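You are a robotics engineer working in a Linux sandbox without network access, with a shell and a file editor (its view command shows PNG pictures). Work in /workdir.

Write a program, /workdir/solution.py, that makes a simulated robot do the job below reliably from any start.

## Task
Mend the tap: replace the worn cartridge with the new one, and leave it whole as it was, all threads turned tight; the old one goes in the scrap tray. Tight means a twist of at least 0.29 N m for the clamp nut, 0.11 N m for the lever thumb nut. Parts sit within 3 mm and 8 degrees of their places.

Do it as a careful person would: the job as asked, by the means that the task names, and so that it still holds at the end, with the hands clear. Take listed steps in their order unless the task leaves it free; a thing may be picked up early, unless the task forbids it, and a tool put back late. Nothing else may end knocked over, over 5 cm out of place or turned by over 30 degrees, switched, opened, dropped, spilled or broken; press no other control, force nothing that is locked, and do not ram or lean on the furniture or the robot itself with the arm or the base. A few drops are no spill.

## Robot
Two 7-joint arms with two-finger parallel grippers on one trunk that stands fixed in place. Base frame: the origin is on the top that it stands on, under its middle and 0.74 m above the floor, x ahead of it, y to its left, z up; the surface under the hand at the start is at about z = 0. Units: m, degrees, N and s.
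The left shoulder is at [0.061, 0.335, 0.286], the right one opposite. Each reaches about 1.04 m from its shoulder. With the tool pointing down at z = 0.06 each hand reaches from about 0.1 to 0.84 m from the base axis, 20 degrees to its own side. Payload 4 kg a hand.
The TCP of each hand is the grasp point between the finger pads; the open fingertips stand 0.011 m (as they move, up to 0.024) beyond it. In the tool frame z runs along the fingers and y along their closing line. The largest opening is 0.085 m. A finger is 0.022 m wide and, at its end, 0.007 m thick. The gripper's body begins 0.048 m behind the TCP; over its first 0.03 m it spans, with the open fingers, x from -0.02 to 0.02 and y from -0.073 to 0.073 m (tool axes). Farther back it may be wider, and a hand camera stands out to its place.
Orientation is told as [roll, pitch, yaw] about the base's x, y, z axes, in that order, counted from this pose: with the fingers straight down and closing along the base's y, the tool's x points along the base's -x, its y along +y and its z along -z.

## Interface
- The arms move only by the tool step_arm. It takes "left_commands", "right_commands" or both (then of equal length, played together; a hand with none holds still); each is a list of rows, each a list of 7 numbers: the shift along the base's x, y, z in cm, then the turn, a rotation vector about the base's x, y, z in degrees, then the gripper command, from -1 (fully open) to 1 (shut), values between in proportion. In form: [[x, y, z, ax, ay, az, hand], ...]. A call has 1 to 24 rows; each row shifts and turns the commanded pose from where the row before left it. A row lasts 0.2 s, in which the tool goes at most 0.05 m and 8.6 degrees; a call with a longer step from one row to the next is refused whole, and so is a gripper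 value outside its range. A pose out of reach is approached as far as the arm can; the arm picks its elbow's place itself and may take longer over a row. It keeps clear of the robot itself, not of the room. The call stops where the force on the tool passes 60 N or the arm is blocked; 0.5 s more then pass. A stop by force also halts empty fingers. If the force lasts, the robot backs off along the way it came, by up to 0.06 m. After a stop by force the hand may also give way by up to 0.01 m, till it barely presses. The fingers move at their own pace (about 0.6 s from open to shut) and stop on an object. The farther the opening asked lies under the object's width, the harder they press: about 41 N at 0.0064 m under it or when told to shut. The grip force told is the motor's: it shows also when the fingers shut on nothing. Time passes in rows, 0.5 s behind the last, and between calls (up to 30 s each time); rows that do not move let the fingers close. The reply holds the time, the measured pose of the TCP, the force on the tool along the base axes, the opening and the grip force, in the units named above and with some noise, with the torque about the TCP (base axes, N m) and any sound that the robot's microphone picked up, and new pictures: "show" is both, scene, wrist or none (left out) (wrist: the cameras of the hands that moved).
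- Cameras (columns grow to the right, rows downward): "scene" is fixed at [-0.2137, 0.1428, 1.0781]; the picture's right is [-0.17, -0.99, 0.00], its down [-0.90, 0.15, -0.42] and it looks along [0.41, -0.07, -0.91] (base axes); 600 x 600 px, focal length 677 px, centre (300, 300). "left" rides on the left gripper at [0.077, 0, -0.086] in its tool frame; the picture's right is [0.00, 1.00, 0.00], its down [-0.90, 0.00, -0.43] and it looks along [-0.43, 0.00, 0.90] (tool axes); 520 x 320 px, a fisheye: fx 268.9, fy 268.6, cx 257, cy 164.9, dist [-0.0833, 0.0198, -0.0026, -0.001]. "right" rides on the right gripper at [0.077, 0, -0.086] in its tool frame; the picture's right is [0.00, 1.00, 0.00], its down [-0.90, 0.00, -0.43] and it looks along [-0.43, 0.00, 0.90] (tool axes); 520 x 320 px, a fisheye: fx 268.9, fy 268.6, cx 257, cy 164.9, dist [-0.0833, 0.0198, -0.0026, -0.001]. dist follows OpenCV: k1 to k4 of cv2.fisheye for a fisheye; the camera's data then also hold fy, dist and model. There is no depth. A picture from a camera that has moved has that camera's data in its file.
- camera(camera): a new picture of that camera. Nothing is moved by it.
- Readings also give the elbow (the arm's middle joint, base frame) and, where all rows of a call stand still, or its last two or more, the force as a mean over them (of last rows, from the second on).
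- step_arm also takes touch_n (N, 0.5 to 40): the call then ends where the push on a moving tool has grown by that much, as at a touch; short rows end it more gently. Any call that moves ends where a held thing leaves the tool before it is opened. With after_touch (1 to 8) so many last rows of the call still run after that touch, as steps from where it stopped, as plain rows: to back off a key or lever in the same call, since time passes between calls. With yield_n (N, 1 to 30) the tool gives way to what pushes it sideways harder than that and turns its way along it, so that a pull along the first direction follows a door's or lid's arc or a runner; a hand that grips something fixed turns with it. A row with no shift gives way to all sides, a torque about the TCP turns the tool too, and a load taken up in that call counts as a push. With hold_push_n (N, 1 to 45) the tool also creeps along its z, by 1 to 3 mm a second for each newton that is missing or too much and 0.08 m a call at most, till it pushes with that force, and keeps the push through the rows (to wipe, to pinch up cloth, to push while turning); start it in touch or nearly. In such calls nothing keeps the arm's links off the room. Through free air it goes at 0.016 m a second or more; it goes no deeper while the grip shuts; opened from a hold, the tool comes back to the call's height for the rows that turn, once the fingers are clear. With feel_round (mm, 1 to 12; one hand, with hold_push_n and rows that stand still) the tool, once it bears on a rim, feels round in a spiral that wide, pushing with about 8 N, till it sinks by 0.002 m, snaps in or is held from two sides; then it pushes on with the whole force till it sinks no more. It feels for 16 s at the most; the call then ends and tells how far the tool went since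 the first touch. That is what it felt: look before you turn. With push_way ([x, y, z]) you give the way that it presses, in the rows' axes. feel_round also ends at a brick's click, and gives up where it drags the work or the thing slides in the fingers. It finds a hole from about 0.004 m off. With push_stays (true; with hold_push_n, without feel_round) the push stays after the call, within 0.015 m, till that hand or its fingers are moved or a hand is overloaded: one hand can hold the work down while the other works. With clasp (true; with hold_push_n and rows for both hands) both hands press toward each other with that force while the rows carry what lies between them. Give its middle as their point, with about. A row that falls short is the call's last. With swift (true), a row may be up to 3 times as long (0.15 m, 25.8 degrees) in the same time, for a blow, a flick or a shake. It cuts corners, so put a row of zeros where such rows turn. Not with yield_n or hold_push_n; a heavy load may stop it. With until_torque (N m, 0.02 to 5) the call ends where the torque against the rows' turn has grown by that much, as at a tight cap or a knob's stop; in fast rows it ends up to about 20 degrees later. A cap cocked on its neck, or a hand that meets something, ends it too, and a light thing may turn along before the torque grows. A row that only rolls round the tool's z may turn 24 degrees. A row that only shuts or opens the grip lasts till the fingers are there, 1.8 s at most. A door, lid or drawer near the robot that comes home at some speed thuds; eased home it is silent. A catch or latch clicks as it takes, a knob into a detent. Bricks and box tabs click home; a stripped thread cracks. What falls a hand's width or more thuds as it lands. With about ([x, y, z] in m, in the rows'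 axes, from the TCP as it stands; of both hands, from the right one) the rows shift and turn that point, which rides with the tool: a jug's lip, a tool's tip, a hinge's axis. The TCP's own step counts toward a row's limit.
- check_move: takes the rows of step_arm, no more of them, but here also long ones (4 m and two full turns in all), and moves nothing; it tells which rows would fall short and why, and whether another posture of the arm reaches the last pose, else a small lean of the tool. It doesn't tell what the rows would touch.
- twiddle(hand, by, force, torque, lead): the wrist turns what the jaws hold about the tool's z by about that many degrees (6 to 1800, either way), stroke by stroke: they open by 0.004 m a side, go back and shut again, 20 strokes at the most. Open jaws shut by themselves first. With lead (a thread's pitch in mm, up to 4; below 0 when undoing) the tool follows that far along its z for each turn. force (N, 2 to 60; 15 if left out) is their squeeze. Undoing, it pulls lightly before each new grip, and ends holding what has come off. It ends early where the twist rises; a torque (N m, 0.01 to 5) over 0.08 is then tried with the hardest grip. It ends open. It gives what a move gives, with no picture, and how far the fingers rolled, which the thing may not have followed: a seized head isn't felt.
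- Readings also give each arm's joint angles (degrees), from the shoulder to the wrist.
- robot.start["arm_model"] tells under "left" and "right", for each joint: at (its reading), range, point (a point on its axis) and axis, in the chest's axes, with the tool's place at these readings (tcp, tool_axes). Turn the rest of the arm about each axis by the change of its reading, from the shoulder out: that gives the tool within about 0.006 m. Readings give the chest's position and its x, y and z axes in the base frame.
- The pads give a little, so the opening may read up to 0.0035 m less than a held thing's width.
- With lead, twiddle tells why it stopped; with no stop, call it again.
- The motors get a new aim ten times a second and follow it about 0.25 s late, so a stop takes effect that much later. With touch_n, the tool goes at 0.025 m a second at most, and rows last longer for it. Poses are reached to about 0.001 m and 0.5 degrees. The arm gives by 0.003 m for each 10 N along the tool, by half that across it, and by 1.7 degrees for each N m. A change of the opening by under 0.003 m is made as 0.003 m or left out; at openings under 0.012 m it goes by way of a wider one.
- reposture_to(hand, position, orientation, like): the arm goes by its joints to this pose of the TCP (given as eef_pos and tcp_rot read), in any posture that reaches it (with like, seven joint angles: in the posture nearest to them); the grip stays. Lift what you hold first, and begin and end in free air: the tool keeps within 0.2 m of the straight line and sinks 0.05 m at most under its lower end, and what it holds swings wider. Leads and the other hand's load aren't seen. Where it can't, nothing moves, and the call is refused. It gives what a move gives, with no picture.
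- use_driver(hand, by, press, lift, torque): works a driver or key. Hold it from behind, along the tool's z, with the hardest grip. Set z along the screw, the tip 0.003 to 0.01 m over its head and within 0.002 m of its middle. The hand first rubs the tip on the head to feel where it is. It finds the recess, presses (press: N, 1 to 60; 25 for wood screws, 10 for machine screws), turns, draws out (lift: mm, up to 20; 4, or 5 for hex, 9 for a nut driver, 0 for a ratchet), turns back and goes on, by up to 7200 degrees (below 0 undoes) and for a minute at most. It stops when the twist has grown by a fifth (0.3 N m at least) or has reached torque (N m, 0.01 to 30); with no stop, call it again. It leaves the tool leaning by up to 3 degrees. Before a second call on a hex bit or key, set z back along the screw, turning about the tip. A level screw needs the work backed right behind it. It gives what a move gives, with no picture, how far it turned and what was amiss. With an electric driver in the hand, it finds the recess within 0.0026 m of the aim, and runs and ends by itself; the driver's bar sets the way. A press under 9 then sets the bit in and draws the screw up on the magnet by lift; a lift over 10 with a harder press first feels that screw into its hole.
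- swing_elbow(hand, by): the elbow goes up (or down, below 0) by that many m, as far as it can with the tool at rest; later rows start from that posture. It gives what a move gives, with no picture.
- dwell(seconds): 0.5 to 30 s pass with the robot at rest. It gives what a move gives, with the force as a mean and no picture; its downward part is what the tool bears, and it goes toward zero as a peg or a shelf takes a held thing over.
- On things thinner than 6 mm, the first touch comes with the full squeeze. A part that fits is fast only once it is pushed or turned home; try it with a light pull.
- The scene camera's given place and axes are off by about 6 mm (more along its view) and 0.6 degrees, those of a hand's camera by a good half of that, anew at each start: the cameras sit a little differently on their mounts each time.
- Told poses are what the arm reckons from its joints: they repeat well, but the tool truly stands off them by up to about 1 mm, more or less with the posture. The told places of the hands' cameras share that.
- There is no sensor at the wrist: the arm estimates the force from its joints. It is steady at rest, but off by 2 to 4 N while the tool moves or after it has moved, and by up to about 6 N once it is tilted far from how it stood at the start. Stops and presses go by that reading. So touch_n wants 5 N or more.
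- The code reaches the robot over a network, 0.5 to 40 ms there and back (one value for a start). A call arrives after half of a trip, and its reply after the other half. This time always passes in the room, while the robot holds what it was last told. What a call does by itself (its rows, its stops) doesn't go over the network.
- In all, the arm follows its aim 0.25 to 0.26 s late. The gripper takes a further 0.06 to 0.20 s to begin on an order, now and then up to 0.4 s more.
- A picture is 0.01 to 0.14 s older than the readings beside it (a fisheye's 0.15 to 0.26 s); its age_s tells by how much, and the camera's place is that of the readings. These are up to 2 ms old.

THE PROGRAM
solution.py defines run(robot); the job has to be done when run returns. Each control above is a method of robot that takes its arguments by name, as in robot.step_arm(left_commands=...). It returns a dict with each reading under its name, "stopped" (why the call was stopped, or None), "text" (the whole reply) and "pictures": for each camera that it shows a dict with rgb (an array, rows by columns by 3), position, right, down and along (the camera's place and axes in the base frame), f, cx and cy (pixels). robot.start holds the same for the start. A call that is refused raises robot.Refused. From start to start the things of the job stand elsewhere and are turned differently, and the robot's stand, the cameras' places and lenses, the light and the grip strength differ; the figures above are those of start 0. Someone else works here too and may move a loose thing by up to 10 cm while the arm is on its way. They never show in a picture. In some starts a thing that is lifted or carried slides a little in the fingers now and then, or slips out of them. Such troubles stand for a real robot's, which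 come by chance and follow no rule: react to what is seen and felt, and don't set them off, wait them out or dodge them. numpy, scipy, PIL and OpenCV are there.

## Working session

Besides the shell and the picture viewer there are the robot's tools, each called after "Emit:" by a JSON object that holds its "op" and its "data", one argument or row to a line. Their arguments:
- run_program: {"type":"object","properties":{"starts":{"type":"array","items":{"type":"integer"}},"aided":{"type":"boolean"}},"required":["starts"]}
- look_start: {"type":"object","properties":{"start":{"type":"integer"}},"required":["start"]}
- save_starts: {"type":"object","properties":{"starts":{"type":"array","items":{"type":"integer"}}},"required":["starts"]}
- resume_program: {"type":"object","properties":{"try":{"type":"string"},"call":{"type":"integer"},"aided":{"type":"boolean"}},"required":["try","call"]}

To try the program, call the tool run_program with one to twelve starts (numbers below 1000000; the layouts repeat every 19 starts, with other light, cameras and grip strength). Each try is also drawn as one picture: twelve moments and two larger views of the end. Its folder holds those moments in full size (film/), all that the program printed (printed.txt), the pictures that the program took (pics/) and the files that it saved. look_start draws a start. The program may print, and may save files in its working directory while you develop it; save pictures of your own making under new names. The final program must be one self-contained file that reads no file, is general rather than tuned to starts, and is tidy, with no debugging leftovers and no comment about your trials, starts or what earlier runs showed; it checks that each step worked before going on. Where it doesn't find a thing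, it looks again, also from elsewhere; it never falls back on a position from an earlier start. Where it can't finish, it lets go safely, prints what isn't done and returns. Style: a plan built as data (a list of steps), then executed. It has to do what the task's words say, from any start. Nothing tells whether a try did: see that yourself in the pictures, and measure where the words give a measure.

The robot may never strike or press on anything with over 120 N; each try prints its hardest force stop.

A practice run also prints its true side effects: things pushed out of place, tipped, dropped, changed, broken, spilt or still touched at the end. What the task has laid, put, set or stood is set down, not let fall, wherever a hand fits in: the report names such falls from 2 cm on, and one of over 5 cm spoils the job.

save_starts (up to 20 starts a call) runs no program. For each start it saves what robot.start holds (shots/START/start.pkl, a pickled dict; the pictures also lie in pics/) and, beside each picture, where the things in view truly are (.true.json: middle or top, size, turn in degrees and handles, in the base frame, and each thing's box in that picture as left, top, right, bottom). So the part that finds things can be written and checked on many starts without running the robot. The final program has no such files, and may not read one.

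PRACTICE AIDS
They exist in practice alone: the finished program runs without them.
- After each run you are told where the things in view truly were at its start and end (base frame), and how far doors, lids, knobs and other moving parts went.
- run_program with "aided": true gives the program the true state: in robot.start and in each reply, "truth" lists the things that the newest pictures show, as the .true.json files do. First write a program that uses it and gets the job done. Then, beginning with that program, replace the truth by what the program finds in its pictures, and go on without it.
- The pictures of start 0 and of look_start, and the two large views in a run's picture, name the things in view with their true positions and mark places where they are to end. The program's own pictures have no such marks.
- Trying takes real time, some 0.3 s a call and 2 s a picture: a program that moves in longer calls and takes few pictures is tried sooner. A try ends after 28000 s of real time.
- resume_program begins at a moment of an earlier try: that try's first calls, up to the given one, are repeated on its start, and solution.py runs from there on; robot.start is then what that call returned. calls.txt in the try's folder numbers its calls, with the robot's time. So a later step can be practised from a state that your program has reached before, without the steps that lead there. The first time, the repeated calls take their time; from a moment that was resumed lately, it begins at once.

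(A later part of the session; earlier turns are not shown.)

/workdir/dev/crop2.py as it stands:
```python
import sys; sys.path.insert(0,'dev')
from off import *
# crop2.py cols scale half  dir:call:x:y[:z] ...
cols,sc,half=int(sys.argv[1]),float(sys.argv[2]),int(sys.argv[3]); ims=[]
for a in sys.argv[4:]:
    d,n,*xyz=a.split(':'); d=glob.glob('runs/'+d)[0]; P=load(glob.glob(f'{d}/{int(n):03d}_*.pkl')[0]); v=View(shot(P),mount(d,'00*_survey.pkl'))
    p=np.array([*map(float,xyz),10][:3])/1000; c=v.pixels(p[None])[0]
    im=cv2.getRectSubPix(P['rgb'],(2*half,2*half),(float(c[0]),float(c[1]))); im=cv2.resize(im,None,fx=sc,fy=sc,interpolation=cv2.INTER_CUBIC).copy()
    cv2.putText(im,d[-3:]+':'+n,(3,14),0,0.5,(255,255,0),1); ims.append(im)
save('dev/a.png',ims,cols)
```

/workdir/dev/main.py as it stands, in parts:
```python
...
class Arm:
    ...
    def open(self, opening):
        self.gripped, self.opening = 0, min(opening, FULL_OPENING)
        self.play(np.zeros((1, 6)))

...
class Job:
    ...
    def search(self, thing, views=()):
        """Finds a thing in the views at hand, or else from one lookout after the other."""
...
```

```bash
cd /workdir && awk '/fit the dome/{f=1} /fit the lever/{f=0} f' runs/034_start105/log.txt | grep -E "NOTE|SETBACK|grip<|release" | cut -c1-150; echo; awk '/fit the thumb/{f=1} f' runs/034_start105/log.txt | grep -E "NOTE|SETBACK|grip<|release|DROP|##" | cut -c1-150 | head -70
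```

```text
   NOTE dome 0.45 side [403.7  53.1   0. ] 146.5 err [10.7 -3.9  7. ] -0.0 tilt 146 MOVED @locate 402
   NOTE dome 0.45 side [406.5  53.4   0. ] 160.5 err [13.5 -3.6  7. ] -0.0 tilt 146  @examine 406
418 open<grip<pick t734 p 406.0 52.7 40.8 r 0.1 0.1 -19.4 F -2 0 2 T 0.10 o 55.1 g43 q7 82 q5 39 q6 51 ey -0.19 
426 open<release<set_down t748 p 219.5 119.9 38.9 r -0.1 0.3 -30.3 F -1 1 -0 T 0.11 o 69.9 g0 q7 49 q5 37 q6 45 ey -0.10 
427 regrip<tumble<turn_over t748 p 219.3 119.6 44.4 r -0.1 0.3 -30.3 F -2 1 -1 T -0.14 o 69.9 g0 q7 49 q5 36 q6 46 ey -0.10 
428 glide<regrip<tumble t750 p 221.8 119.3 43.3 r 0.2 16.9 -29.7 F 0 0 -1 T 0.00 o 69.9 g0 q7 63 q5 30 q6 40 ey -0.16 
429 glide<regrip<tumble t751 p 224.0 118.1 43.1 r 0.3 33.6 -29.9 F -1 0 -1 T -0.14 o 69.9 g0 q7 77 q5 25 q6 40 ey -0.23 
430 glide<regrip<tumble t752 p 226.7 116.5 41.7 r -0.2 50.3 -30.1 F 0 -2 -1 T -0.38 o 69.9 g0 q7 89 q5 21 q6 46 ey -0.29 
431 lower<regrip<tumble t753 p 227.3 116.4 36.3 r -0.2 50.2 -30.2 F 0 -1 -0 T -0.19 o 69.9 g0 q7 89 q5 22 q6 46 ey -0.28 
432 open<grip<regrip t754 p 227.3 116.3 36.3 r -0.2 50.2 -30.2 F 0 -1 -0 T -0.20 o 0.0 g35 q7 89 q5 22 q6 46 ey -0.28 
433 open<grip<regrip t756 p 227.2 116.3 36.2 r -0.3 50.2 -30.2 F 0 -1 -0 T -0.20 o 74.7 g0 q7 89 q5 22 q6 46 ey -0.28 
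   SETBACK the fingers did not close on the part
   NOTE dome 0.72 inv [181.5 142.3   0. ] 0.0 err [-211.5   85.3    7. ] 0.0 tilt 146 MOVED @locate 439
   NOTE dome 0.72 inv [181.2 142.5   0. ] 0.0 err [-211.8   85.5    7. ] 0.0 tilt 146  @examine 443
   NOTE dome 0.73 inv [181.9 142.5   0. ] 149.9 err [-211.1   85.5    7. ] -0.0 tilt 146  @pick 449
   NOTE dome 0.74 inv [182.1 142.3   0. ] 149.9 err [-210.9   85.3    7. ] -0.0 tilt 146  @pick 452
   NOTE dome 0.76 inv [181.5 142.5   0. ] 149.9 err [-211.5   85.5    7. ] -0.0 tilt 146  @pick 455
457 open<grip<pick t784 p 181.4 142.9 32.4 r 0.1 0.0 29.6 F -1 2 -0 T 0.02 o 54.4 g43 q7 88 q5 58 q6 58 ey -0.09 
464 open<release<set_down t798 p 219.7 120.8 31.9 r 0.2 0.1 -30.3 F -1 1 1 T 0.15 o 70.3 g0 q7 40 q5 47 q6 48 ey -0.10 
465 regrip<tumble<turn_over t798 p 219.7 120.2 37.0 r 0.2 0.1 -30.3 F -0 1 -1 T -0.08 o 70.3 g0 q7 41 q5 46 q6 49 ey -0.11 
466 glide<regrip<tumble t799 p 222.0 119.2 36.2 r 0.2 16.7 -30.1 F -1 -0 -0 T -0.12 o 70.3 g0 q7 54 q5 41 q6 43 ey -0.17 
467 glide<regrip<tumble t800 p 224.3 118.6 36.2 r 0.1 33.5 -30.2 F -0 -0 -0 T -0.01 o 70.3 g0 q7 68 q5 36 q6 43 ey -0.24 
468 glide<regrip<tumble t802 p 227.5 117.2 33.9 r 0.0 50.2 -30.2 F 0 -1 0 T -0.25 o 70.3 g0 q7 82 q5 31 q6 48 ey -0.30 
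469 lower<regrip<tumble t803 p 226.8 117.3 29.7 r 0.0 50.2 -30.2 F 0 -0 0 T -0.10 o 70.3 g0 q7 82 q5 31 q6 48 ey -0.29 
470 open<grip<regrip t804 p 226.9 117.3 29.7 r 0.0 50.2 -30.2 F 0 -0 1 T -0.10 o 54.4 g43 q7 82 q5 31 q6 48 ey -0.29 
481 open<release<set_down t821 p 169.8 60.0 35.0 r 0.5 -39.8 -90.3 F -1 1 0 T 0.16 o 70.3 g0 q7 -12 q5 31 q6 93 ey 0.01 
482 regrip<turn_over<fetch t821 p 169.7 59.7 40.2 r 0.5 -39.8 -90.3 F 0 2 -1 T -0.06 o 70.3 g0 q7 -12 q5 31 q6 93 ey 0.01 
484 glide<regrip<turn_over t824 p 170.1 56.2 42.5 r 0.0 -26.8 -89.9 F 0 1 0 T 0.08 o 70.3 g0 q7 -2 q5 17 q6 70 ey -0.02 
485 glide<regrip<turn_over t825 p 169.9 53.3 44.0 r -0.1 -13.5 -90.0 F -1 1 0 T 0.11 o 70.3 g0 q7 -2 q5 18 q6 52 ey -0.07 
487 glide<regrip<turn_over t827 p 169.3 50.3 45.1 r 0.0 0.0 -89.9 F 0 2 0 T -0.03 o 70.3 g0 q7 6 q5 11 q6 30 ey -0.11 
488 lower<regrip<turn_over t828 p 169.5 49.6 39.7 r 0.0 0.0 -90.0 F -1 2 1 T 0.22 o 70.3 g0 q7 6 q5 11 q6 29 ey -0.10 
489 open<grip<regrip t830 p 169.9 50.1 39.9 r 0.0 0.0 -89.9 F -1 2 1 T 0.26 o 54.4 g43 q7 6 q5 11 q6 29 ey -0.10 
496 open<release<set_down t842 p 219.0 110.5 39.8 r -0.2 0.0 -30.1 F -1 0 -0 T 0.21 o 70.3 g0 q7 63 q5 20 q6 39 ey -0.09 
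497 regrip<tumble<turn_over t843 p 219.1 109.9 44.9 r -0.2 0.0 -30.1 F -1 2 -1 T -0.11 o 70.3 g0 q7 63 q5 20 q6 40 ey -0.09 
498 glide<regrip<tumble t844 p 221.3 108.8 44.0 r 0.1 16.5 -29.8 F -1 -0 -0 T -0.06 o 70.3 g0 q7 79 q5 12 q6 35 ey -0.15 
499 glide<regrip<tumble t845 p 224.0 107.4 42.4 r 0.1 33.5 -29.8 F -1 -1 0 T -0.19 o 70.3 g0 q7 94 q5 7 q6 37 ey -0.21 
500 glide<regrip<tumble t846 p 226.2 106.5 42.2 r 0.2 50.2 -29.7 F -0 -0 -0 T -0.25 o 70.3 g0 q7 105 q5 4 q6 43 ey -0.27 
501 lower<regrip<tumble t848 p 226.4 106.7 36.3 r 0.1 50.1 -29.7 F 0 -0 1 T -0.11 o 70.3 g0 q7 105 q5 4 q6 43 ey -0.27 
502 open<grip<regrip t849 p 226.5 106.8 36.5 r 0.2 50.1 -29.7 F -0 -0 1 T -0.12 o 55.1 g43 q7 105 q5 4 q6 43 ey -0.27 
513 open<release<set_down t868 p 208.9 93.7 27.3 r 0.2 -39.9 -164.9 F 0 1 -1 T 0.33 o 70.7 g0 q7 -35 q5 -14 q6 75 ey -0.06 
   NOTE dome 0.78 up [202.1  90.9   0. ] 0.0 err [ 2.1 -1.1  0. ] -0.0 tilt 0  @locate 519
   NOTE dome 0.72 up [201.   90.6   0. ] 0.0 err [ 1.  -1.4  0. ] -0.0 tilt 0  @examine 523
   NOTE dome 0.73 up [200.4  91.2   0. ] -165.0 err [ 0.4 -0.8  0. ] 0.0 tilt 0  @pick 529
   NOTE dome 0.71 up [200.4  91.6   0. ] -165.0 err [ 0.4 -0.4  0. ] 0.0 tilt 0  @pick 532
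   NOTE dome 0.71 up [200.4  91.4   0. ] -165.0 err [ 0.4 -0.6  0. ] 0.0 tilt 0  @pick 535
537 open<grip<pick t897 p 200.2 91.8 32.1 r -0.1 0.0 115.2 F -0 2 0 T 0.14 o 54.8 g43 q7 -132 q5 -5 q6 33 ey -0.07 
545 open<release<leave_on_tap t919 p 325.3 229.5 145.2 r -0.1 0.2 -79.7 F -0 2 -0 T 0.13 o 70.3 g0 q7 23 q5 22 q6 73 ey -0.07 

## fit the thumb nut
   NOTE thumb nut 0.81 up [265.7  69.6   0. ] 0.0 err [-0.3  0.6  0. ] -0.0 tilt 0 MOVED @locate 618
   NOTE thumb nut 0.84 up [266.6  68.5   0. ] -15.0 err [ 0.6 -0.5  0. ] 0.0 tilt 0  @pick 623
   NOTE thumb nut 0.84 up [266.6  68.9   0. ] -15.0 err [ 0.6 -0.1  0. ] 0.0 tilt 0  @pick 626
628 open<grip<pick t1049 p 266.1 68.5 28.1 r 0.0 -0.3 -105.1 F -1 0 1 T 0.13 o 20.0 g43 q7 -6 q5 21 q6 35 ey -0.11 
   DROP thumb nut [302. 165. 250.] 630
   SETBACK the part slipped in the fingers
632 open<release<let_go t1054 p 302.2 165.2 249.9 r -0.1 -0.1 -87.1 F -2 0 1 T -0.02 o 34.8 g0 q7 17 q5 17 q6 79 ey -0.14 
   NOTE thumb nut 0.78 side [278.6 132.8   0. ] 4.0 err [ 1.6 -1.2  4. ] -0.0 tilt 90 MOVED @locate 635
   NOTE thumb nut 0.84 side [277.5 133.6   0. ] 1.0 err [ 0.5 -0.4  4. ] -0.0 tilt 90  @examine 639
   NOTE thumb nut 0.80 side [277.1 133.4   0. ] 6.5 err [ 0.1 -0.6  4. ] -0.0 tilt 90  @pick 645
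   NOTE thumb nut 0.82 side [277.2 133.1   0. ] 0.0 err [ 0.2 -0.9  4. ] -0.0 tilt 90  @pick 648
650 open<grip<pick t1079 p 277.0 135.4 29.0 r -0.2 -0.2 -179.6 F -2 2 6 T -0.06 o 19.2 g42 q7 -68 q5 5 q6 41 ey -0.06 
657 open<release<set_down t1095 p 220.1 119.3 28.5 r -0.2 -0.2 -30.0 F -1 0 0 T 0.10 o 35.2 g0 q7 49 q5 36 q6 44 ey -0.09 
658 regrip<tumble<turn_over t1096 p 219.9 119.6 33.9 r -0.2 -0.2 -30.0 F -2 1 -0 T -0.15 o 35.2 g0 q7 49 q5 36 q6 44 ey -0.10 
659 glide<regrip<tumble t1096 p 225.1 117.3 33.2 r -0.1 16.4 -29.8 F -0 1 0 T 0.10 o 35.2 g0 q7 64 q5 30 q6 39 ey -0.16 
660 glide<regrip<tumble t1098 p 230.6 114.3 32.1 r 0.2 33.3 -29.6 F -2 -1 0 T -0.16 o 35.2 g0 q7 79 q5 25 q6 40 ey -0.23 
661 glide<regrip<tumble t1099 p 236.7 110.6 30.9 r 0.2 49.7 -29.6 F -0 -0 -0 T -0.09 o 35.2 g0 q7 91 q5 21 q6 46 ey -0.29 
662 lower<regrip<tumble t1100 p 236.0 110.6 26.0 r 0.2 49.7 -29.6 F -0 -1 -0 T -0.21 o 35.2 g0 q7 91 q5 22 q6 46 ey -0.29 
663 open<grip<regrip t1101 p 236.0 110.6 25.9 r 0.2 49.7 -29.6 F -0 -1 -0 T -0.21 o 19.6 g42 q7 91 q5 22 q6 46 ey -0.29 
674 open<release<set_down t1120 p 236.4 92.8 26.3 r -0.4 -40.2 -164.6 F 0 0 -2 T -0.05 o 35.2 g0 q7 -38 q5 -6 q6 78 ey -0.08 
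   NOTE thumb nut 0.58 up [223.   87.9   0. ] 0.0 err [-54.  -46.1   4. ] -0.0 tilt 90  @locate 681
   NOTE thumb nut 0.90 inv [220.9  88.1   0. ] 0.0 err [-56.1 -45.9   4. ] -0.0 tilt 90  @examine 685
   NOTE thumb nut 0.83 inv [221.3  88.4   0. ] -165.0 err [-55.7 -45.6   4. ] -0.0 tilt 90  @pick 691
   NOTE thumb nut 0.83 inv [221.1  88.3   0. ] -165.0 err [-55.9 -45.7   4. ] -0.0 tilt 90  @pick 694
696 open<grip<pick t1146 p 221.4 88.0 27.2 r 0.2 -0.2 115.3 F -1 1 1 T 0.06 o 19.6 g42 q7 -129 q5 -5 q6 33 ey -0.07 
704 open<release<set_down t1163 p 221.3 120.3 27.2 r 0.0 -0.1 -30.2 F -1 -0 1 T 0.19 o 35.5 g0 q7 50 q5 35 q6 43 ey -0.09 
705 regrip<tumble<turn_over t1164 p 221.0 120.3 32.4 r 0.0 -0.1 -30.2 F -1 0 -1 T 0.02 o 35.5 g0 q7 50 q5 35 q6 43 ey -0.09 
706 glide<regrip<tumble t1165 p 224.6 118.2 31.7 r 0.2 16.7 -29.8 F -1 0 0 T -0.01 o 35.5 g0 q7 65 q5 29 q6 38 ey -0.16 
707 glide<regrip<tumble t1166 p 229.1 115.6 31.0 r 0.2 33.1 -29.6 F -2 1 1 T -0.09 o 35.5 g0 q7 79 q5 24 q6 39 ey -0.22 
708 glide<regrip<tumble t1167 p 233.0 113.4 30.6 r 0.0 50.1 -30.0 F 0 -2 0 T -0.41 o 35.5 g0 q7 92 q5 20 q6 46 ey -0.28 
709 lower<regrip<tumble t1168 p 233.3 112.9 25.4 r -0.1 49.9 -30.0 F -0 -2 0 T -0.22 o 35.5 g0 q7 92 q5 20 q6 46 ey -0.28 
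710 open<grip<regrip t1169 p 233.3 112.8 25.4 r -0.1 49.9 -30.0 F -0 -2 0 T -0.21 o 19.6 g42 q7 92 q5 20 q6 46 ey -0.28 
   SETBACK the part slipped in the fingers
714 open<release<let_go t1174 p 233.0 112.5 175.5 r 0.0 49.7 -30.0 F 1 -0 -0 T -0.22 o 34.8 g0 q7 85 q5 12 q6 56 ey -0.31 
   NOTE thumb nut 0.54 side [202.3 -15.4   0. ] 115.0 err [0.3 3.6 0. ] -0.0 tilt 0 MOVED @locate 720
   NOTE thumb nut 0.90 up [202.5 -19.8   0. ] 0.0 err [ 0.5 -0.8  0. ] -0.0 tilt 0  @examine 725
   NOTE thumb nut 0.58 up [201.6 -21.1   0. ] 0.0 err [-0.4 -2.1  0. ] -0.0 tilt 0  @locate 735
   NOTE thumb nut 0.91 up [202.5 -19.9   0. ] 0.0 err [ 0.5 -0.9  0. ] -0.0 tilt 0  @examine 739
   NOTE thumb nut 0.86 up [202.8 -20.2   0. ] 115.0 err [ 0.8 -1.2  0. ] -0.0 tilt 0  @pick 745
   NOTE thumb nut 0.87 up [203.2 -20.1   0. ] 115.0 err [ 1.2 -1.1  0. ] -0.0 tilt 0  @pick 748
750 open<grip<pick t1226 p 203.3 -20.4 27.8 r 0.3 0.1 -45.3 F -1 2 5 T 0.00 o 23.7 g43 q7 50 q5 19 q6 20 ey -0.13 
763 open<release<leave_on_tap t1252 p 329.3 232.1 203.3 r -0.4 -0.5 94.6 F 2 2 0 T 0.16 o 39.2 g2 q7 -130 q5 -38 q6 86 ey 0.01 
769 open<grip<screw_on t1261 p 316.4 234.8 215.1 r -0.4 1.3 -74.8 F -11 6 20 T -0.22 o 29.2 g42 q7 20 q5 41 q6 88 ey -0.08 
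770 open<grip<screw_on t1263 p 315.8 236.3 216.6 r -0.5 1.6 -75.5 F -2 4 3 T -0.04 o 40.0 g0 q7 19 q5 41 q6 87 ey -0.08 
   SETBACK the fingers did not close on the part
   SETBACK the fingers do not get around the thumb nut
   SETBACK the fingers do not get around the thumb nut
   SETBACK the fingers do not get around the thumb nut
794 open<grip<unscrew t1288 p 324.8 230.0 199.3 r 0.0 0.0 95.2 F 0 2 -0 T 0.01 o 19.2 g43 q7 -126 q5 -45 q6 89 ey 0.02 
805 open<release<set_down t1307 p 150.3 149.8 24.2 r -0.1 -0.1 -89.6 F -1 1 1 T 0.14 o 35.2 g0 q7 -4 q5 18 q6 39 ey -0.05 
   NOTE thumb nut 0.83 up [148.3 150.    0. ] 0.0 err [-0.7  0.   0. ] -0.0 tilt 0  @locate 809
   NOTE thumb nut 0.84 up [149.7 149.    0. ] 0.0 err [ 0.7 -1.   0. ] -0.0 tilt 0  @examine 813
   NOTE thumb nut 0.84 up [149.2 149.1   0. ] -15.0 err [ 0.2 -0.9  0. ] -0.0 tilt 0  @pick 819
   NOTE thumb nut 0.85 up [149.5 148.8   0. ] -15.0 err [ 0.5 -1.2  0. ] -0.0 tilt 0  @pick 822
824 open<grip<pick t1328 p 148.9 148.2 27.8 r -0.1 0.1 -105.1 F -2 1 1 T 0.15 o 20.0 g43 q7 -17 q5 15 q6 38 ey -0.05 
837 open<release<leave_on_tap t1353 p 325.0 231.5 202.4 r 0.1 0.0 94.5 F -2 1 -1 T 0.02 o 34.8 g0 q7 -127 q5 -45 q6 90 ey 0.02 
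842 open<grip<screw_on t1360 p 325.2 229.6 201.1 r -0.5 0.0 -74.7 F -2 0 0 T 0.04 o 19.2 g43 q7 18 q5 48 q6 90 ey -0.08 
848 open<grip<screw_on t1373 p 325.1 230.1 201.8 r -0.3 -0.1 -75.0 F -1 1 1 T 0.03 o 20.0 g43 q7 20 q5 41 q6 87 ey -0.08 
854 open<grip<screw_on t1386 p 325.0 229.9 202.1 r -0.1 -0.2 -74.9 F -3 -1 2 T -0.02 o 20.0 g42 q7 20 q5 42 q6 87 ey -0.08 
860 open<grip<screw_on t1392 p 325.0 230.3 201.3 r 0.1 0.0 -75.1 F 1 2 0 T 0.02 o 19.2 g43 q7 20 q5 40 q6 86 ey -0.08 
866 open<grip<screw_on t1404 p 325.0 230.0 201.3 r 0.0 0.1 -75.2 F -1 1 0 T 0.08 o 20.0 g43 q7 18 q5 44 q6 88 ey -0.08 
872 open<grip<screw_on t1414 p 325.4 228.6 200.2 r -0.2 -0.1 -75.1 F -1 2 0 T 0.02 o 20.0 g43 q7 20 q5 42 q6 87 ey -0.08 
878 open<grip<screw_on t1426 p 324.9 230.0 200.4 r -0.2 -0.2 -75.1 F -1 1 -0 T 0.02 o 19.6 g43 q7 18 q5 44 q6 88 ey -0.08 
884 open<grip<screw_on t1438 p 325.3 229.2 200.2 r -0.2 0.0 -75.0 F -4 -1 1 T 0.07 o 20.0 g43 q7 20 q5 42 q6 87 ey -0.08 
## fit the cap
   NOTE cap 0.86 up [346.   83.6   0. ] 0.0 err [-0.   0.6  0. ] -0.0 tilt 0 MOVED @locate 901
   NOTE cap 0.79 up [346.2  82.8   0. ] -45.0 err [ 0.2 -0.2  0. ] -0.0 tilt 0  @pick 906
   NOTE cap 0.76 up [345.7  82.1   0. ] -45.0 err [-0.3 -0.9  0. ] -0.0 tilt 0  @pick 909
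911 open<grip<pick t1479 p 345.6 82.9 25.3 r -0.3 0.1 -135.1 F -1 1 0 T 0.15 o 36.6 g42 q7 -22 q5 14 q6 40 ey -0.11 
```

```bash
cd /workdir && for s in 107 109; do awk '/fit the new/{f=1} /does not go down/{print; exit} f' runs/034_start$s/log.txt | grep -E "NOTE.*examine|grip<|insert|SETBACK" | cut -c1-125 | awk 'NR<16 || NR%6==0'; echo; done; cat > dev/gw.py <<'E'
import glob,re,collections,numpy as np
D=collections.defaultdict(list)
for f in glob.glob('runs/03[134]_*/log.txt'):
    for l in open(f):
        if l.startswith('##'): t=l[3:].strip().split('the ')[1][:9] if 'the ' in l else ''
        elif 'open<grip<' in l and ' g0 ' not in l:
            o=float(re.search(r' o (\S+)',l)[1]); D[t,l.split()[1][10:]].append(o)
for k in sorted(D): v=np.sort(D[k]); print(k,len(v),v[:3],np.median(v),v[-4:])
E
python dev/gw.py
```

```text
   NOTE new cartridge 0.67 up [277.6  27.5   0. ] 1.0 err [0.6 0.5 0. ] -4.0 tilt 0  @examine 247
261 open<grip<pick t451 p 277.6 26.6 65.9 r 0.2 -0.3 -41.5 F 0 2 2 T 0.14 o 23.9 g49 q7 47 q5 36 q6 41 ey -0.18 
262 rise<travel<insert t452 p 277.4 25.4 250.2 r 0.2 0.0 -41.4 F -2 -0 -1 T 0.04 o 23.9 g49 q7 60 q5 20 q6 69 ey -0.27 
263 glide<travel<insert t455 p 274.3 181.0 250.2 r 0.2 -0.2 -132.0 F -2 -2 1 T 0.03 o 23.9 g49 q7 -28 q5 14 q6 79 ey -0.12 
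264 rest<insert<fit t456 p 274.4 179.6 249.6 r 0.2 -0.2 -132.4 F -1 0 -0 T 0.05 o 23.9 g49 q7 -29 q5 14 q6 79 ey -0.12 
265 insert<fit t457 p 274.1 180.9 250.6 r 0.2 -0.2 -132.4 F -2 -1 -1 T 0.11 o 23.9 g48 q7 -29 q5 14 q6 79 ey -0.12 
266 lower<insert<fit t462 p 274.2 180.9 202.4 r -0.2 0.0 -132.4 F -0 -2 -0 T 0.25 o 23.9 g49 q7 -30 q5 14 q6 71 ey -0.11 
267 lower<insert<fit t467 p 274.1 180.1 164.6 r -0.2 0.1 -132.4 F 0 0 2 T 0.19 o 23.9 g49 q7 -30 q5 15 q6 66 ey -0.10 ["stopp
268 lower<insert<fit t468 p 274.0 180.1 164.6 r -0.2 0.1 -132.4 F 0 0 2 T 0.13 o 23.9 g49 q7 -30 q5 15 q6 66 ey -0.10 ["stopp
269 rest<feel_round<insert t476 p 273.3 180.7 164.9 r 1.2 0.7 -132.1 F -1 0 2 T 0.11 o 23.9 g48 q7 -31 q5 16 q6 66 ey -0.10 [
270 lower<insert<fit t477 p 273.3 180.7 165.0 r 1.2 0.7 -132.1 F -1 1 2 T 0.12 o 23.9 g49 q7 -31 q5 16 q6 66 ey -0.10 ["stopp
271 wiggle<insert<fit t478 p 274.0 180.3 164.5 r 0.1 0.9 -129.1 F 0 -3 10 T 0.11 o 23.9 g48 q7 -28 q5 16 q6 65 ey -0.10 
272 wiggle<insert<fit t480 p 273.7 180.0 164.4 r -0.1 1.1 -134.8 F -0 -4 8 T 0.07 o 23.9 g49 q7 -33 q5 15 q6 64 ey -0.10 
273 wiggle<insert<fit t482 p 274.5 180.2 164.6 r 0.1 1.0 -126.3 F 2 -3 8 T -0.11 o 23.9 g49 q7 -25 q5 16 q6 64 ey -0.11 
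274 wiggle<insert<fit t484 p 273.6 180.0 164.6 r 0.1 1.0 -130.8 F -0 -2 2 T 0.23 o 23.9 g49 q7 -29 q5 15 q6 64 ey -0.11 ['sto
277 lower<insert<fit t487 p 273.7 180.1 164.5 r 0.0 1.0 -130.8 F 0 -1 1 T 0.29 o 23.9 g49 q7 -29 q5 15 q6 64 ey -0.11 ["stopp
283 wiggle<insert<fit t499 p 274.8 179.6 165.1 r -0.2 2.1 -131.9 F -1 -1 -0 T 0.13 o 23.9 g49 q7 -30 q5 15 q6 62 ey -0.11 

   NOTE new cartridge 0.77 up [243.6 -56.4   0. ] 110.0 err [-0.4  0.6  0. ] 0.0 tilt 0  @examine 245
259 open<grip<pick t451 p 242.6 -57.7 65.9 r 0.0 -0.4 -124.1 F 2 -0 3 T -0.17 o 23.5 g44 q7 -18 q5 18 q6 27 ey -0.20 
260 rise<travel<insert t453 p 242.7 -58.0 249.7 r 0.0 -0.4 -124.1 F 2 -0 -1 T -0.11 o 23.5 g44 q7 -5 q5 4 q6 63 ey -0.30 
261 glide<travel<insert t455 p 325.4 180.5 249.9 r 0.0 -0.2 -144.1 F 1 -2 0 T -0.03 o 23.5 g44 q7 -34 q5 12 q6 82 ey -0.11 
262 rest<insert<fit t456 p 324.5 180.6 249.8 r 0.0 -0.3 -144.1 F 2 -2 -0 T -0.03 o 23.5 g44 q7 -34 q5 12 q6 81 ey -0.11 
263 insert<fit t457 p 325.8 180.4 249.4 r 0.0 -0.3 -144.1 F 2 -2 -0 T -0.02 o 23.5 g44 q7 -34 q5 12 q6 81 ey -0.11 
264 lower<insert<fit t462 p 325.7 180.3 201.6 r 0.0 -0.3 -144.1 F -1 -2 2 T 0.11 o 23.5 g43 q7 -35 q5 12 q6 74 ey -0.11 
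265 lower<insert<fit t464 p 324.6 179.9 196.5 r 0.0 -0.3 -144.1 F 0 -1 0 T -0.14 o 23.5 g44 q7 -35 q5 12 q6 73 ey -0.10 ["sto
266 lower<insert<fit t465 p 324.5 179.2 196.5 r -0.2 0.0 -144.0 F -0 -1 2 T -0.12 o 23.5 g44 q7 -35 q5 12 q6 72 ey -0.11 ["st
267 rest<feel_round<insert t469 p 323.3 178.3 165.6 r 0.0 2.0 -144.2 F -1 -2 1 T 0.00 o 23.5 g44 q7 -36 q5 14 q6 65 ey -0.10 
268 lower<insert<fit t470 p 323.3 178.3 165.6 r 0.0 2.0 -144.2 F -0 -2 1 T 0.03 o 23.5 g43 q7 -36 q5 14 q6 65 ey -0.10 ["stop
269 wiggle<insert<fit t472 p 323.3 178.4 165.3 r 0.0 2.0 -142.9 F 1 -1 1 T 0.06 o 23.5 g44 q7 -35 q5 14 q6 65 ey -0.10 ['stop
270 wiggle<insert<fit t472 p 323.5 178.2 166.5 r -0.1 2.0 -142.9 F 1 -0 -0 T 0.08 o 23.5 g44 q7 -35 q5 14 q6 65 ey -0.11 
271 lower<insert<fit t474 p 323.3 178.6 165.4 r 0.0 2.0 -142.9 F 1 -1 0 T 0.15 o 23.5 g44 q7 -35 q5 14 q6 65 ey -0.11 ["stopp
272 rest<feel_round<insert t491 p 324.0 176.9 165.9 r -1.7 3.1 -144.6 F -2 14 5 T 0.14 o 23.5 g44 q7 -36 q5 13 q6 62 ey -0.11
275 wiggle<insert<fit t494 p 323.0 177.9 166.3 r -0.2 3.0 -142.4 F 1 1 -0 T -0.05 o 23.5 g44 q7 -35 q5 14 q6 64 ey -0.11 

('cap', 'lift_off') 41 [20. 20. 20.] 36.8 [36.9 36.9 36.9 37. ]
('cap', 'pick') 17 [36.6 36.7 36.7] 36.8 [36.8 36.9 36.9 37. ]
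('cap', 'regrip') 3 [36.4 36.4 36.8] 36.4 [36.4 36.4 36.8]
('clamp nut', 'pick') 36 [48.3 48.6 48.6] 49.2 [49.7 49.7 49.7 49.7]
('clamp nut', 'regrip') 3 [48.3 48.8 49.2] 48.8 [48.3 48.8 49.2]
('clamp nut', 'screw_on') 125 [48.4 48.8 48.8] 49.2 [49.7 49.7 49.7 49.7]
('clamp nut', 'tumble') 4 [48.6 48.8 49.2] 49.0 [48.6 48.8 49.2 49.7]
('clamp nut', 'unscrew') 195 [48.3 48.4 48.4] 49.2 [49.7 49.7 49.7 49.7]
('dome', 'lift_off') 37 [54.7 54.7 54.7] 54.8 [54.9 54.9 55.  55. ]
('dome', 'pick') 38 [0. 0. 0.] 54.7 [54.9 54.9 55.  55.1]
('dome', 'regrip') 4 [ 0.  54.4 54.4] 54.4 [ 0.  54.4 54.4 55.1]
('dome', 'tumble') 6 [54.3 54.3 54.7] 54.75 [54.7 54.8 54.8 55.2]
('lever', 'lift_off') 37 [39.9 39.9 39.9] 40.0 [40.1 40.1 40.2 40.2]
('lever', 'pick') 38 [18.  18.1 18.1] 40.0 [40.1 40.1 40.2 40.2]
('lever', 'straighten') 2 [40.  40.1] 40.05 [40.  40.1]
('lever', 'tumble') 5 [38.9 39.7 39.7] 39.7 [39.7 39.7 40.  40. ]
('new cartr', 'lift_off') 6 [0. 0. 0.] 0.0 [0. 0. 0. 0.]
('new cartr', 'pick') 39 [23.4 23.4 23.4] 23.9 [24.1 24.1 24.1 24.2]
('new cartr', 'regrip') 2 [24.  24.1] 24.05 [24.  24.1]
('new cartr', 'tumble') 1 [24.1] 24.1 [24.1]
('stop ring', 'lift_off') 72 [ 8.7 21.2 24.1] 34.0 [54.7 54.7 54.7 55.2]
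('stop ring', 'pick') 26 [32.9 32.9 33.2] 33.95 [34.  34.  34.  34.1]
('thumb nut', 'pick') 34 [19.2 19.2 19.2] 19.6 [20.  20.  20.  23.7]
('thumb nut', 'regrip') 5 [19.6 19.6 19.6] 19.6 [19.6 19.6 19.6 19.6]
('thumb nut', 'screw_on') 167 [19.  19.1 19.1] 19.7 [20.1 20.1 20.1 29.2]
('thumb nut', 'tumble') 1 [19.7] 19.7 [19.7]
('thumb nut', 'unscrew') 298 [ 4.4  4.4 11.2] 19.9 [20.1 20.1 20.1 20.1]
('worn cart', 'lift_off') 39 [0. 0. 0.] 24.0 [24.1 24.1 24.2 24.2]
('worn cart', 'pick') 3 [24. 24. 24.] 24.0 [24. 24. 24.]
('worn cart', 'regrip') 2 [24.  24.3] 24.15 [24.  24.3]
```

```bash
cd /workdir && awk '$1>=264 && $1<=286' runs/034_start109/log.txt | cut -c1-330; grep -E "NOTE new|AXIS" runs/034_start109/log.txt | cut -c1-130; awk '/fit the new/{f=1} /fit the clamp/{exit} f' runs/034_start109/log.txt | grep -E "insert|release" | tail -8 | cut -c1-110
```

```text
264 lower<insert<fit t462 p 325.7 180.3 201.6 r 0.0 -0.3 -144.1 F -1 -2 2 T 0.11 o 23.5 g43 q7 -35 q5 12 q6 74 ey -0.11 
265 lower<insert<fit t464 p 324.6 179.9 196.5 r 0.0 -0.3 -144.1 F 0 -1 0 T -0.14 o 23.5 g44 q7 -35 q5 12 q6 73 ey -0.10 ["stopped in row 6 (right hand): the force on the tool changed by as much as was asked; the commanded pose now lies on the row's line, as far along as t"]
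266 lower<insert<fit t465 p 324.5 179.2 196.5 r -0.2 0.0 -144.0 F -0 -1 2 T -0.12 o 23.5 g44 q7 -35 q5 12 q6 72 ey -0.11 ["stopped in row 4 (right hand): the force on the tool changed by as much as was asked; the commanded pose now lies on the row's line, as far along as t"]
267 rest<feel_round<insert t469 p 323.3 178.3 165.6 r 0.0 2.0 -144.2 F -1 -2 1 T 0.00 o 23.5 g44 q7 -36 q5 14 q6 65 ey -0.10 ['the right tool went since the first touch: [-0.0009, -0.0012, -0.0307]', 'stopped in row 3 (right hand): it sank and bears again, or is held from two sides; the commanded pose is now the measured one']
268 lower<insert<fit t470 p 323.3 178.3 165.6 r 0.0 2.0 -144.2 F -0 -2 1 T 0.03 o 23.5 g43 q7 -36 q5 14 q6 65 ey -0.10 ["stopped in row 4 (right hand): the force on the tool changed by as much as was asked; the commanded pose now lies on the row's line, as far along as t"]
269 wiggle<insert<fit t472 p 323.3 178.4 165.3 r 0.0 2.0 -142.9 F 1 -1 1 T 0.06 o 23.5 g44 q7 -35 q5 14 q6 65 ey -0.10 ['stopped in row 3 (right hand): the torque grew by the amount asked; the commanded pose is now the measured one']
270 wiggle<insert<fit t472 p 323.5 178.2 166.5 r -0.1 2.0 -142.9 F 1 -0 -0 T 0.08 o 23.5 g44 q7 -35 q5 14 q6 65 ey -0.11 
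271 lower<insert<fit t474 p 323.3 178.6 165.4 r 0.0 2.0 -142.9 F 1 -1 0 T 0.15 o 23.5 g44 q7 -35 q5 14 q6 65 ey -0.11 ["stopped in row 4 (right hand): the force on the tool changed by as much as was asked; the commanded pose now lies on the row's line, as far along as t"]
272 rest<feel_round<insert t491 p 324.0 176.9 165.9 r -1.7 3.1 -144.6 F -2 14 5 T 0.14 o 23.5 g44 q7 -36 q5 13 q6 62 ey -0.11 ['the right tool went since the first touch: [0.0006, -0.0019, 0.0004]']
273 lower<insert<fit t492 p 324.0 177.1 165.9 r -1.5 2.8 -144.6 F 0 1 0 T 0.05 o 23.5 g43 q7 -36 q5 13 q6 62 ey -0.11 ["stopped in row 4 (right hand): the force on the tool changed by as much as was asked; the commanded pose now lies on the row's line, as far along as t"]
274 wiggle<insert<fit t494 p 323.1 178.2 165.5 r -0.2 2.9 -142.4 F 1 1 1 T -0.02 o 23.5 g44 q7 -35 q5 14 q6 64 ey -0.11 ['stopped in row 3 (right hand): the torque grew by the amount asked; the commanded pose is now the measured one']
275 wiggle<insert<fit t494 p 323.0 177.9 166.3 r -0.2 3.0 -142.4 F 1 1 -0 T -0.05 o 23.5 g44 q7 -35 q5 14 q6 64 ey -0.11 
276 lower<insert<fit t496 p 323.4 178.0 165.7 r -0.2 2.9 -142.4 F 1 1 1 T 0.02 o 23.5 g44 q7 -35 q5 14 q6 64 ey -0.11 ["stopped in row 4 (right hand): the force on the tool changed by as much as was asked; the commanded pose now lies on the row's line, as far along as t"]
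278 rise<travel<set_down t497 p 322.8 177.9 249.8 r -0.2 2.9 -142.3 F 1 -2 -0 T 0.08 o 23.5 g44 q7 -33 q5 12 q6 76 ey -0.13 
279 glide<travel<set_down t499 p 279.4 -30.8 250.1 r 0.1 3.2 -89.9 F 1 -0 -1 T 0.12 o 23.5 g44 q7 29 q5 7 q6 61 ey -0.30 
280 set_down<park<let_go t501 p 279.4 -31.8 106.6 r 0.0 3.1 -89.9 F 2 -1 2 T -0.01 o 23.5 g44 q7 18 q5 19 q6 35 ey -0.24 
281 lower<set_down<park t505 p 279.1 -30.9 72.2 r 0.0 3.1 -89.9 F 2 -1 1 T -0.03 o 23.5 g44 q7 15 q5 23 q6 29 ey -0.21 ["stopped in row 20 (right hand): the force on the tool changed by as much as was asked; the commanded pose now lies on the row's line, as far along as "]
282 lower<set_down<park t506 p 279.9 -30.6 72.1 r 0.0 3.1 -90.0 F 2 -2 2 T 0.04 o 23.5 g44 q7 15 q5 23 q6 29 ey -0.21 ["stopped in row 3 (right hand): the force on the tool changed by as much as was asked; the commanded pose now lies on the row's line, as far along as t"]
283 open<release<set_down t508 p 280.1 -31.5 72.2 r 0.0 3.1 -90.0 F 2 -1 0 T 0.01 o 39.4 g0 q7 15 q5 23 q6 29 ey -0.21 
284 rise<park<let_go t509 p 279.3 -31.6 251.0 r 0.2 3.2 -90.0 F 2 -1 0 T -0.15 o 39.4 g0 q7 29 q5 7 q6 61 ey -0.30 
286 glide<travel<sightings t511 p 279.6 -30.4 250.1 r 0.0 0.2 -126.4 F 0 -2 2 T 0.12 o 44.5 g0 q7 -8 q5 8 q6 64 ey -0.28 
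   NOTE new cartridge 0.74 up [245.3 -56.    0. ] 0.0 err [1.3 1.  0. ] 70.0 tilt 0  @search 13
   AXIS [325.1 180.8   0. ] 0.0 [0.325, 0.18, 0.131] mount [ 72.9   0.8 -88.    0.2]
   AXIS [325.1 180.2   0. ] 0.0 [0.325, 0.18, 0.131] mount [ 72.9   0.8 -88.    0.2]
   NOTE new cartridge 0.67 up [243.6 -55.6   0. ] 0.0 err [-0.4  1.4  0. ] 70.0 tilt 0  @locate 241
   NOTE new cartridge 0.77 up [243.6 -56.4   0. ] 110.0 err [-0.4  0.6  0. ] 0.0 tilt 0  @examine 245
   NOTE new cartridge 0.79 up [243.6 -56.9   0. ] 110.0 err [-0.4  0.1  0. ] 0.0 tilt 0  @pick 251
   NOTE new cartridge 0.78 up [243.6 -57.2   0. ] 110.0 err [-0.4 -0.2  0. ] 0.0 tilt 0  @pick 254
   NOTE new cartridge 0.77 up [242.9 -57.6   0. ] 110.0 err [-1.1 -0.6  0. ] 0.0 tilt 0  @pick 257
   NOTE new cartridge 0.63 up [279.6 -26.1   0. ] 0.0 err [-0.4  1.9  0. ] 34.0 tilt 0  @locate 287
   NOTE new cartridge 0.78 up [279.6 -27.1   0. ] 145.5 err [-0.4  0.9  0. ] -0.5 tilt 0  @examine 291
   NOTE new cartridge 0.78 up [279.9 -27.3   0. ] 145.5 err [-0.1  0.7  0. ] -0.5 tilt 0  @pick 297
   NOTE new cartridge 0.77 up [279.7 -27.8   0. ] 145.5 err [-0.3  0.2  0. ] -0.5 tilt 0  @pick 300
   NOTE new cartridge 0.76 up [279.7 -28.    0. ] 145.5 err [-0.3 -0.   0. ] -0.5 tilt 0  @pick 303
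306 rise<travel<insert t542 p 279.2 -28.4 250.5 r 0.4 -0.1 -125.8 F 2 -1 1 T 0.16 o 24.1 g44 q7 -8 q5 8 q6 65 
307 glide<travel<insert t544 p 325.0 179.8 249.5 r 0.5 0.0 178.5 F 0 -3 0 T 0.00 o 24.1 g44 q7 -70 q5 9 q6 81 
308 rest<insert<fit t546 p 324.9 180.0 250.2 r 0.4 0.2 178.5 F 1 -2 0 T 0.01 o 24.1 g44 q7 -70 q5 9 q6 81 ey -
309 insert<fit t546 p 325.0 179.8 249.8 r -0.1 -0.3 178.5 F 1 -2 0 T -0.04 o 24.1 g44 q7 -69 q5 8 q6 81 ey -0.
310 lower<insert<fit t552 p 325.0 180.2 201.8 r -0.1 -0.3 178.5 F 0 -3 2 T 0.01 o 24.1 g44 q7 -70 q5 9 q6 73 e
311 lower<insert<fit t557 p 325.1 179.8 161.5 r -0.1 -0.3 178.5 F 1 0 2 T 0.04 o 24.1 g44 q7 -71 q5 10 q6 67 e
312 lower<insert<fit t558 p 325.0 179.8 161.5 r -0.1 -0.3 178.5 F 1 -0 2 T 0.01 o 24.1 g44 q7 -71 q5 10 q6 67 
313 open<release<leave_on_tap t559 p 325.0 179.8 161.4 r -0.1 -0.3 178.5 F 1 0 2 T 0.01 o 39.4 g0 q7 -71 q5 10
```

```bash
cd /workdir && awk '$1>=274 && $1<=290' runs/034_start107/log.txt | cut -c1-200; grep -E "NOTE new|AXIS" runs/034_start107/log.txt | cut -c1-130; for f in runs/03[134]_*/log.txt; do echo -n "$(echo $f | cut -c6-17): "; awk '/^##/{t=$4 $5} /feel_round<insert/{n[t]++} /wiggle<insert/{w[t]++} END{for(k in n) printf "%s f%d w%d; ",k,n[k],w[k]; print ""}' $f; done | grep -v ": $"
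```

```text
274 wiggle<insert<fit t484 p 273.6 180.0 164.6 r 0.1 1.0 -130.8 F -0 -2 2 T 0.23 o 23.9 g49 q7 -29 q5 15 q6 64 ey -0.11 ['stopped in row 5 (right hand): the torque grew by the amount asked; the comman
275 wiggle<insert<fit t485 p 273.6 180.0 165.0 r 0.1 1.0 -130.8 F -0 -1 1 T 0.22 o 23.9 g49 q7 -29 q5 15 q6 64 ey -0.11 
276 lower<insert<fit t486 p 273.7 180.1 164.5 r 0.0 1.0 -130.8 F -1 -2 3 T 0.09 o 23.9 g49 q7 -29 q5 15 q6 64 ey -0.11 ["stopped in row 3 (right hand): the force on the tool changed by as much as was 
277 lower<insert<fit t487 p 273.7 180.1 164.5 r 0.0 1.0 -130.8 F 0 -1 1 T 0.29 o 23.9 g49 q7 -29 q5 15 q6 64 ey -0.11 ["stopped in row 4 (right hand): the force on the tool changed by as much as was a
278 rest<feel_round<insert t493 p 274.2 177.9 165.0 r -0.7 2.1 -129.8 F -1 1 1 T -0.01 o 23.9 g49 q7 -28 q5 15 q6 62 ey -0.11 ['the right tool went since the first touch: [0.0003, -0.0022, 0.0004]', '
279 lower<insert<fit t495 p 274.1 177.9 165.0 r -0.8 2.2 -129.8 F -1 0 2 T -0.05 o 23.9 g49 q7 -28 q5 15 q6 62 ey -0.11 ["stopped in row 4 (right hand): the force on the tool changed by as much as was
280 wiggle<insert<fit t496 p 273.5 178.9 164.6 r 0.2 2.0 -127.1 F -1 -2 8 T 0.03 o 23.9 g49 q7 -26 q5 16 q6 63 ey -0.11 
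281 wiggle<insert<fit t497 p 274.4 179.7 164.4 r 0.2 2.1 -132.8 F -1 -2 8 T 0.11 o 23.9 g49 q7 -31 q5 15 q6 63 ey -0.11 
282 wiggle<insert<fit t498 p 274.8 179.4 164.4 r -0.2 2.1 -131.9 F -0 -2 1 T 0.15 o 23.9 g49 q7 -30 q5 15 q6 62 ey -0.11 ['stopped in row 3 (right hand): the torque grew by the amount asked; the comma
283 wiggle<insert<fit t499 p 274.8 179.6 165.1 r -0.2 2.1 -131.9 F -1 -1 -0 T 0.13 o 23.9 g49 q7 -30 q5 15 q6 62 ey -0.11 
284 lower<insert<fit t500 p 274.8 179.7 164.3 r -0.2 2.1 -131.9 F 0 -0 1 T 0.19 o 23.9 g49 q7 -30 q5 15 q6 62 ey -0.11 ["stopped in row 4 (right hand): the force on the tool changed by as much as was 
285 lower<insert<fit t502 p 274.8 179.6 164.3 r -0.2 2.1 -131.9 F 0 0 1 T 0.17 o 23.9 g48 q7 -30 q5 15 q6 62 ey -0.11 ["stopped in row 3 (right hand): the force on the tool changed by as much as was a
287 rise<travel<set_down t503 p 274.4 179.3 250.5 r 0.0 2.1 -131.9 F -0 1 -0 T 0.19 o 23.9 g49 q7 -28 q5 13 q6 76 ey -0.13 
288 glide<travel<set_down t505 p 259.5 48.9 250.3 r 0.3 2.3 -90.0 F 1 0 -0 T 0.16 o 23.9 g49 q7 16 q5 12 q6 65 ey -0.24 
289 set_down<park<let_go t506 p 259.3 48.5 106.5 r 0.2 2.1 -90.2 F 0 -0 3 T 0.30 o 23.9 g49 q7 8 q5 21 q6 42 ey -0.18 
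290 lower<set_down<park t511 p 259.9 49.7 65.6 r 0.1 2.1 -90.2 F -0 -1 2 T 0.32 o 23.9 g49 q7 6 q5 24 q6 36 ey -0.16 ["stopped in row 24 (right hand): the force on the tool changed by as much as was a
   NOTE new cartridge 0.74 up [279.4  35.6   0. ] 0.0 err [-0.6  2.6  0. ] -16.0 tilt 0  @search 13
   AXIS [274.3 180.    0. ] 0.0 [0.275, 0.18, 0.131] mount [ 78.6   2.6 -88.7  -0.1]
   AXIS [274.7 180.2   0. ] 0.0 [0.275, 0.18, 0.131] mount [ 78.6   2.6 -88.7  -0.1]
   NOTE new cartridge 0.49 up [280.1  27.5   0. ] 0.0 err [3.1 0.5 0. ] -5.0 tilt 0  @locate 243
   NOTE new cartridge 0.67 up [277.6  27.5   0. ] 1.0 err [0.6 0.5 0. ] -4.0 tilt 0  @examine 247
   NOTE new cartridge 0.73 up [277.4  26.1   0. ] 1.0 err [ 0.4 -0.9  0. ] -4.0 tilt 0  @pick 253
   NOTE new cartridge 0.74 up [277.8  26.1   0. ] 1.0 err [ 0.8 -0.9  0. ] -4.0 tilt 0  @pick 256
   NOTE new cartridge 0.71 up [278.1  26.4   0. ] 1.0 err [ 1.1 -0.6  0. ] -4.0 tilt 0  @pick 259
   NOTE new cartridge 0.60 up [258.7  51.3   0. ] 0.0 err [-1.3  1.3  0. ] 43.0 tilt 0  @locate 296
   NOTE new cartridge 0.75 up [259.6  50.4   0. ] 138.5 err [-0.4  0.4  0. ] 1.5 tilt 0  @examine 300
   NOTE new cartridge 0.77 up [259.6  50.1   0. ] 138.5 err [-0.4  0.1  0. ] 1.5 tilt 0  @pick 306
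   NOTE new cartridge 0.74 up [259.4  50.1   0. ] 138.5 err [-0.6  0.1  0. ] 1.5 tilt 0  @pick 309
   NOTE new cartridge 0.72 up [259.6  49.7   0. ] 138.5 err [-0.4 -0.3  0. ] 1.5 tilt 0  @pick 312
031_start39/: cap f1 w0; lever f1 w0; 
031_start43/: thumbnut f1 w0; 
031_start44/: cap f1 w0; dome f1 w0; 
031_start45/: newcartridge f1 w0; lever f1 w0; 
031_start47/: clampnut f2 w0; lever f3 w36; dome f1 w0; 
031_start49/: cap f1 w0; 
031_start50/: cap f1 w0; 
033_start102: dome f1 w0; 
033_start107: newcartridge f1 w0; 
034_start104: newcartridge f1 w0; 
034_start105: newcartridge f1 w0; thumbnut f2 w0; lever f1 w2; 
034_start107: newcartridge f3 w9; 
034_start109: newcartridge f2 w4; lever f1 w0; 
034_start110: stopring f1 w0; 
034_start111: stopring f1 w0; 
```

```bash
cd /workdir && grep -h "NOTE new cartridge.* up .*@examine" runs/03[134]_*/log.txt | sed -E 's/.*\] (\S+) tilt.*/\1/' | sort -n | uniq -c | tr '\n' ';'; python dev/crop2.py 4 3.5 55 "034*107:247:277:27:30" "034*107:300:260:50:30" "034*109:245:244:-56:30" "034*103:239:345:-52:30"
```

```text
      1 -4.0;      1 -2.5;      1 -1.5;      5 -1.0;      4 -0.5;      1 0.0;      3 0.5;      2 1.0;      3 1.5;      2 2.0;
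```

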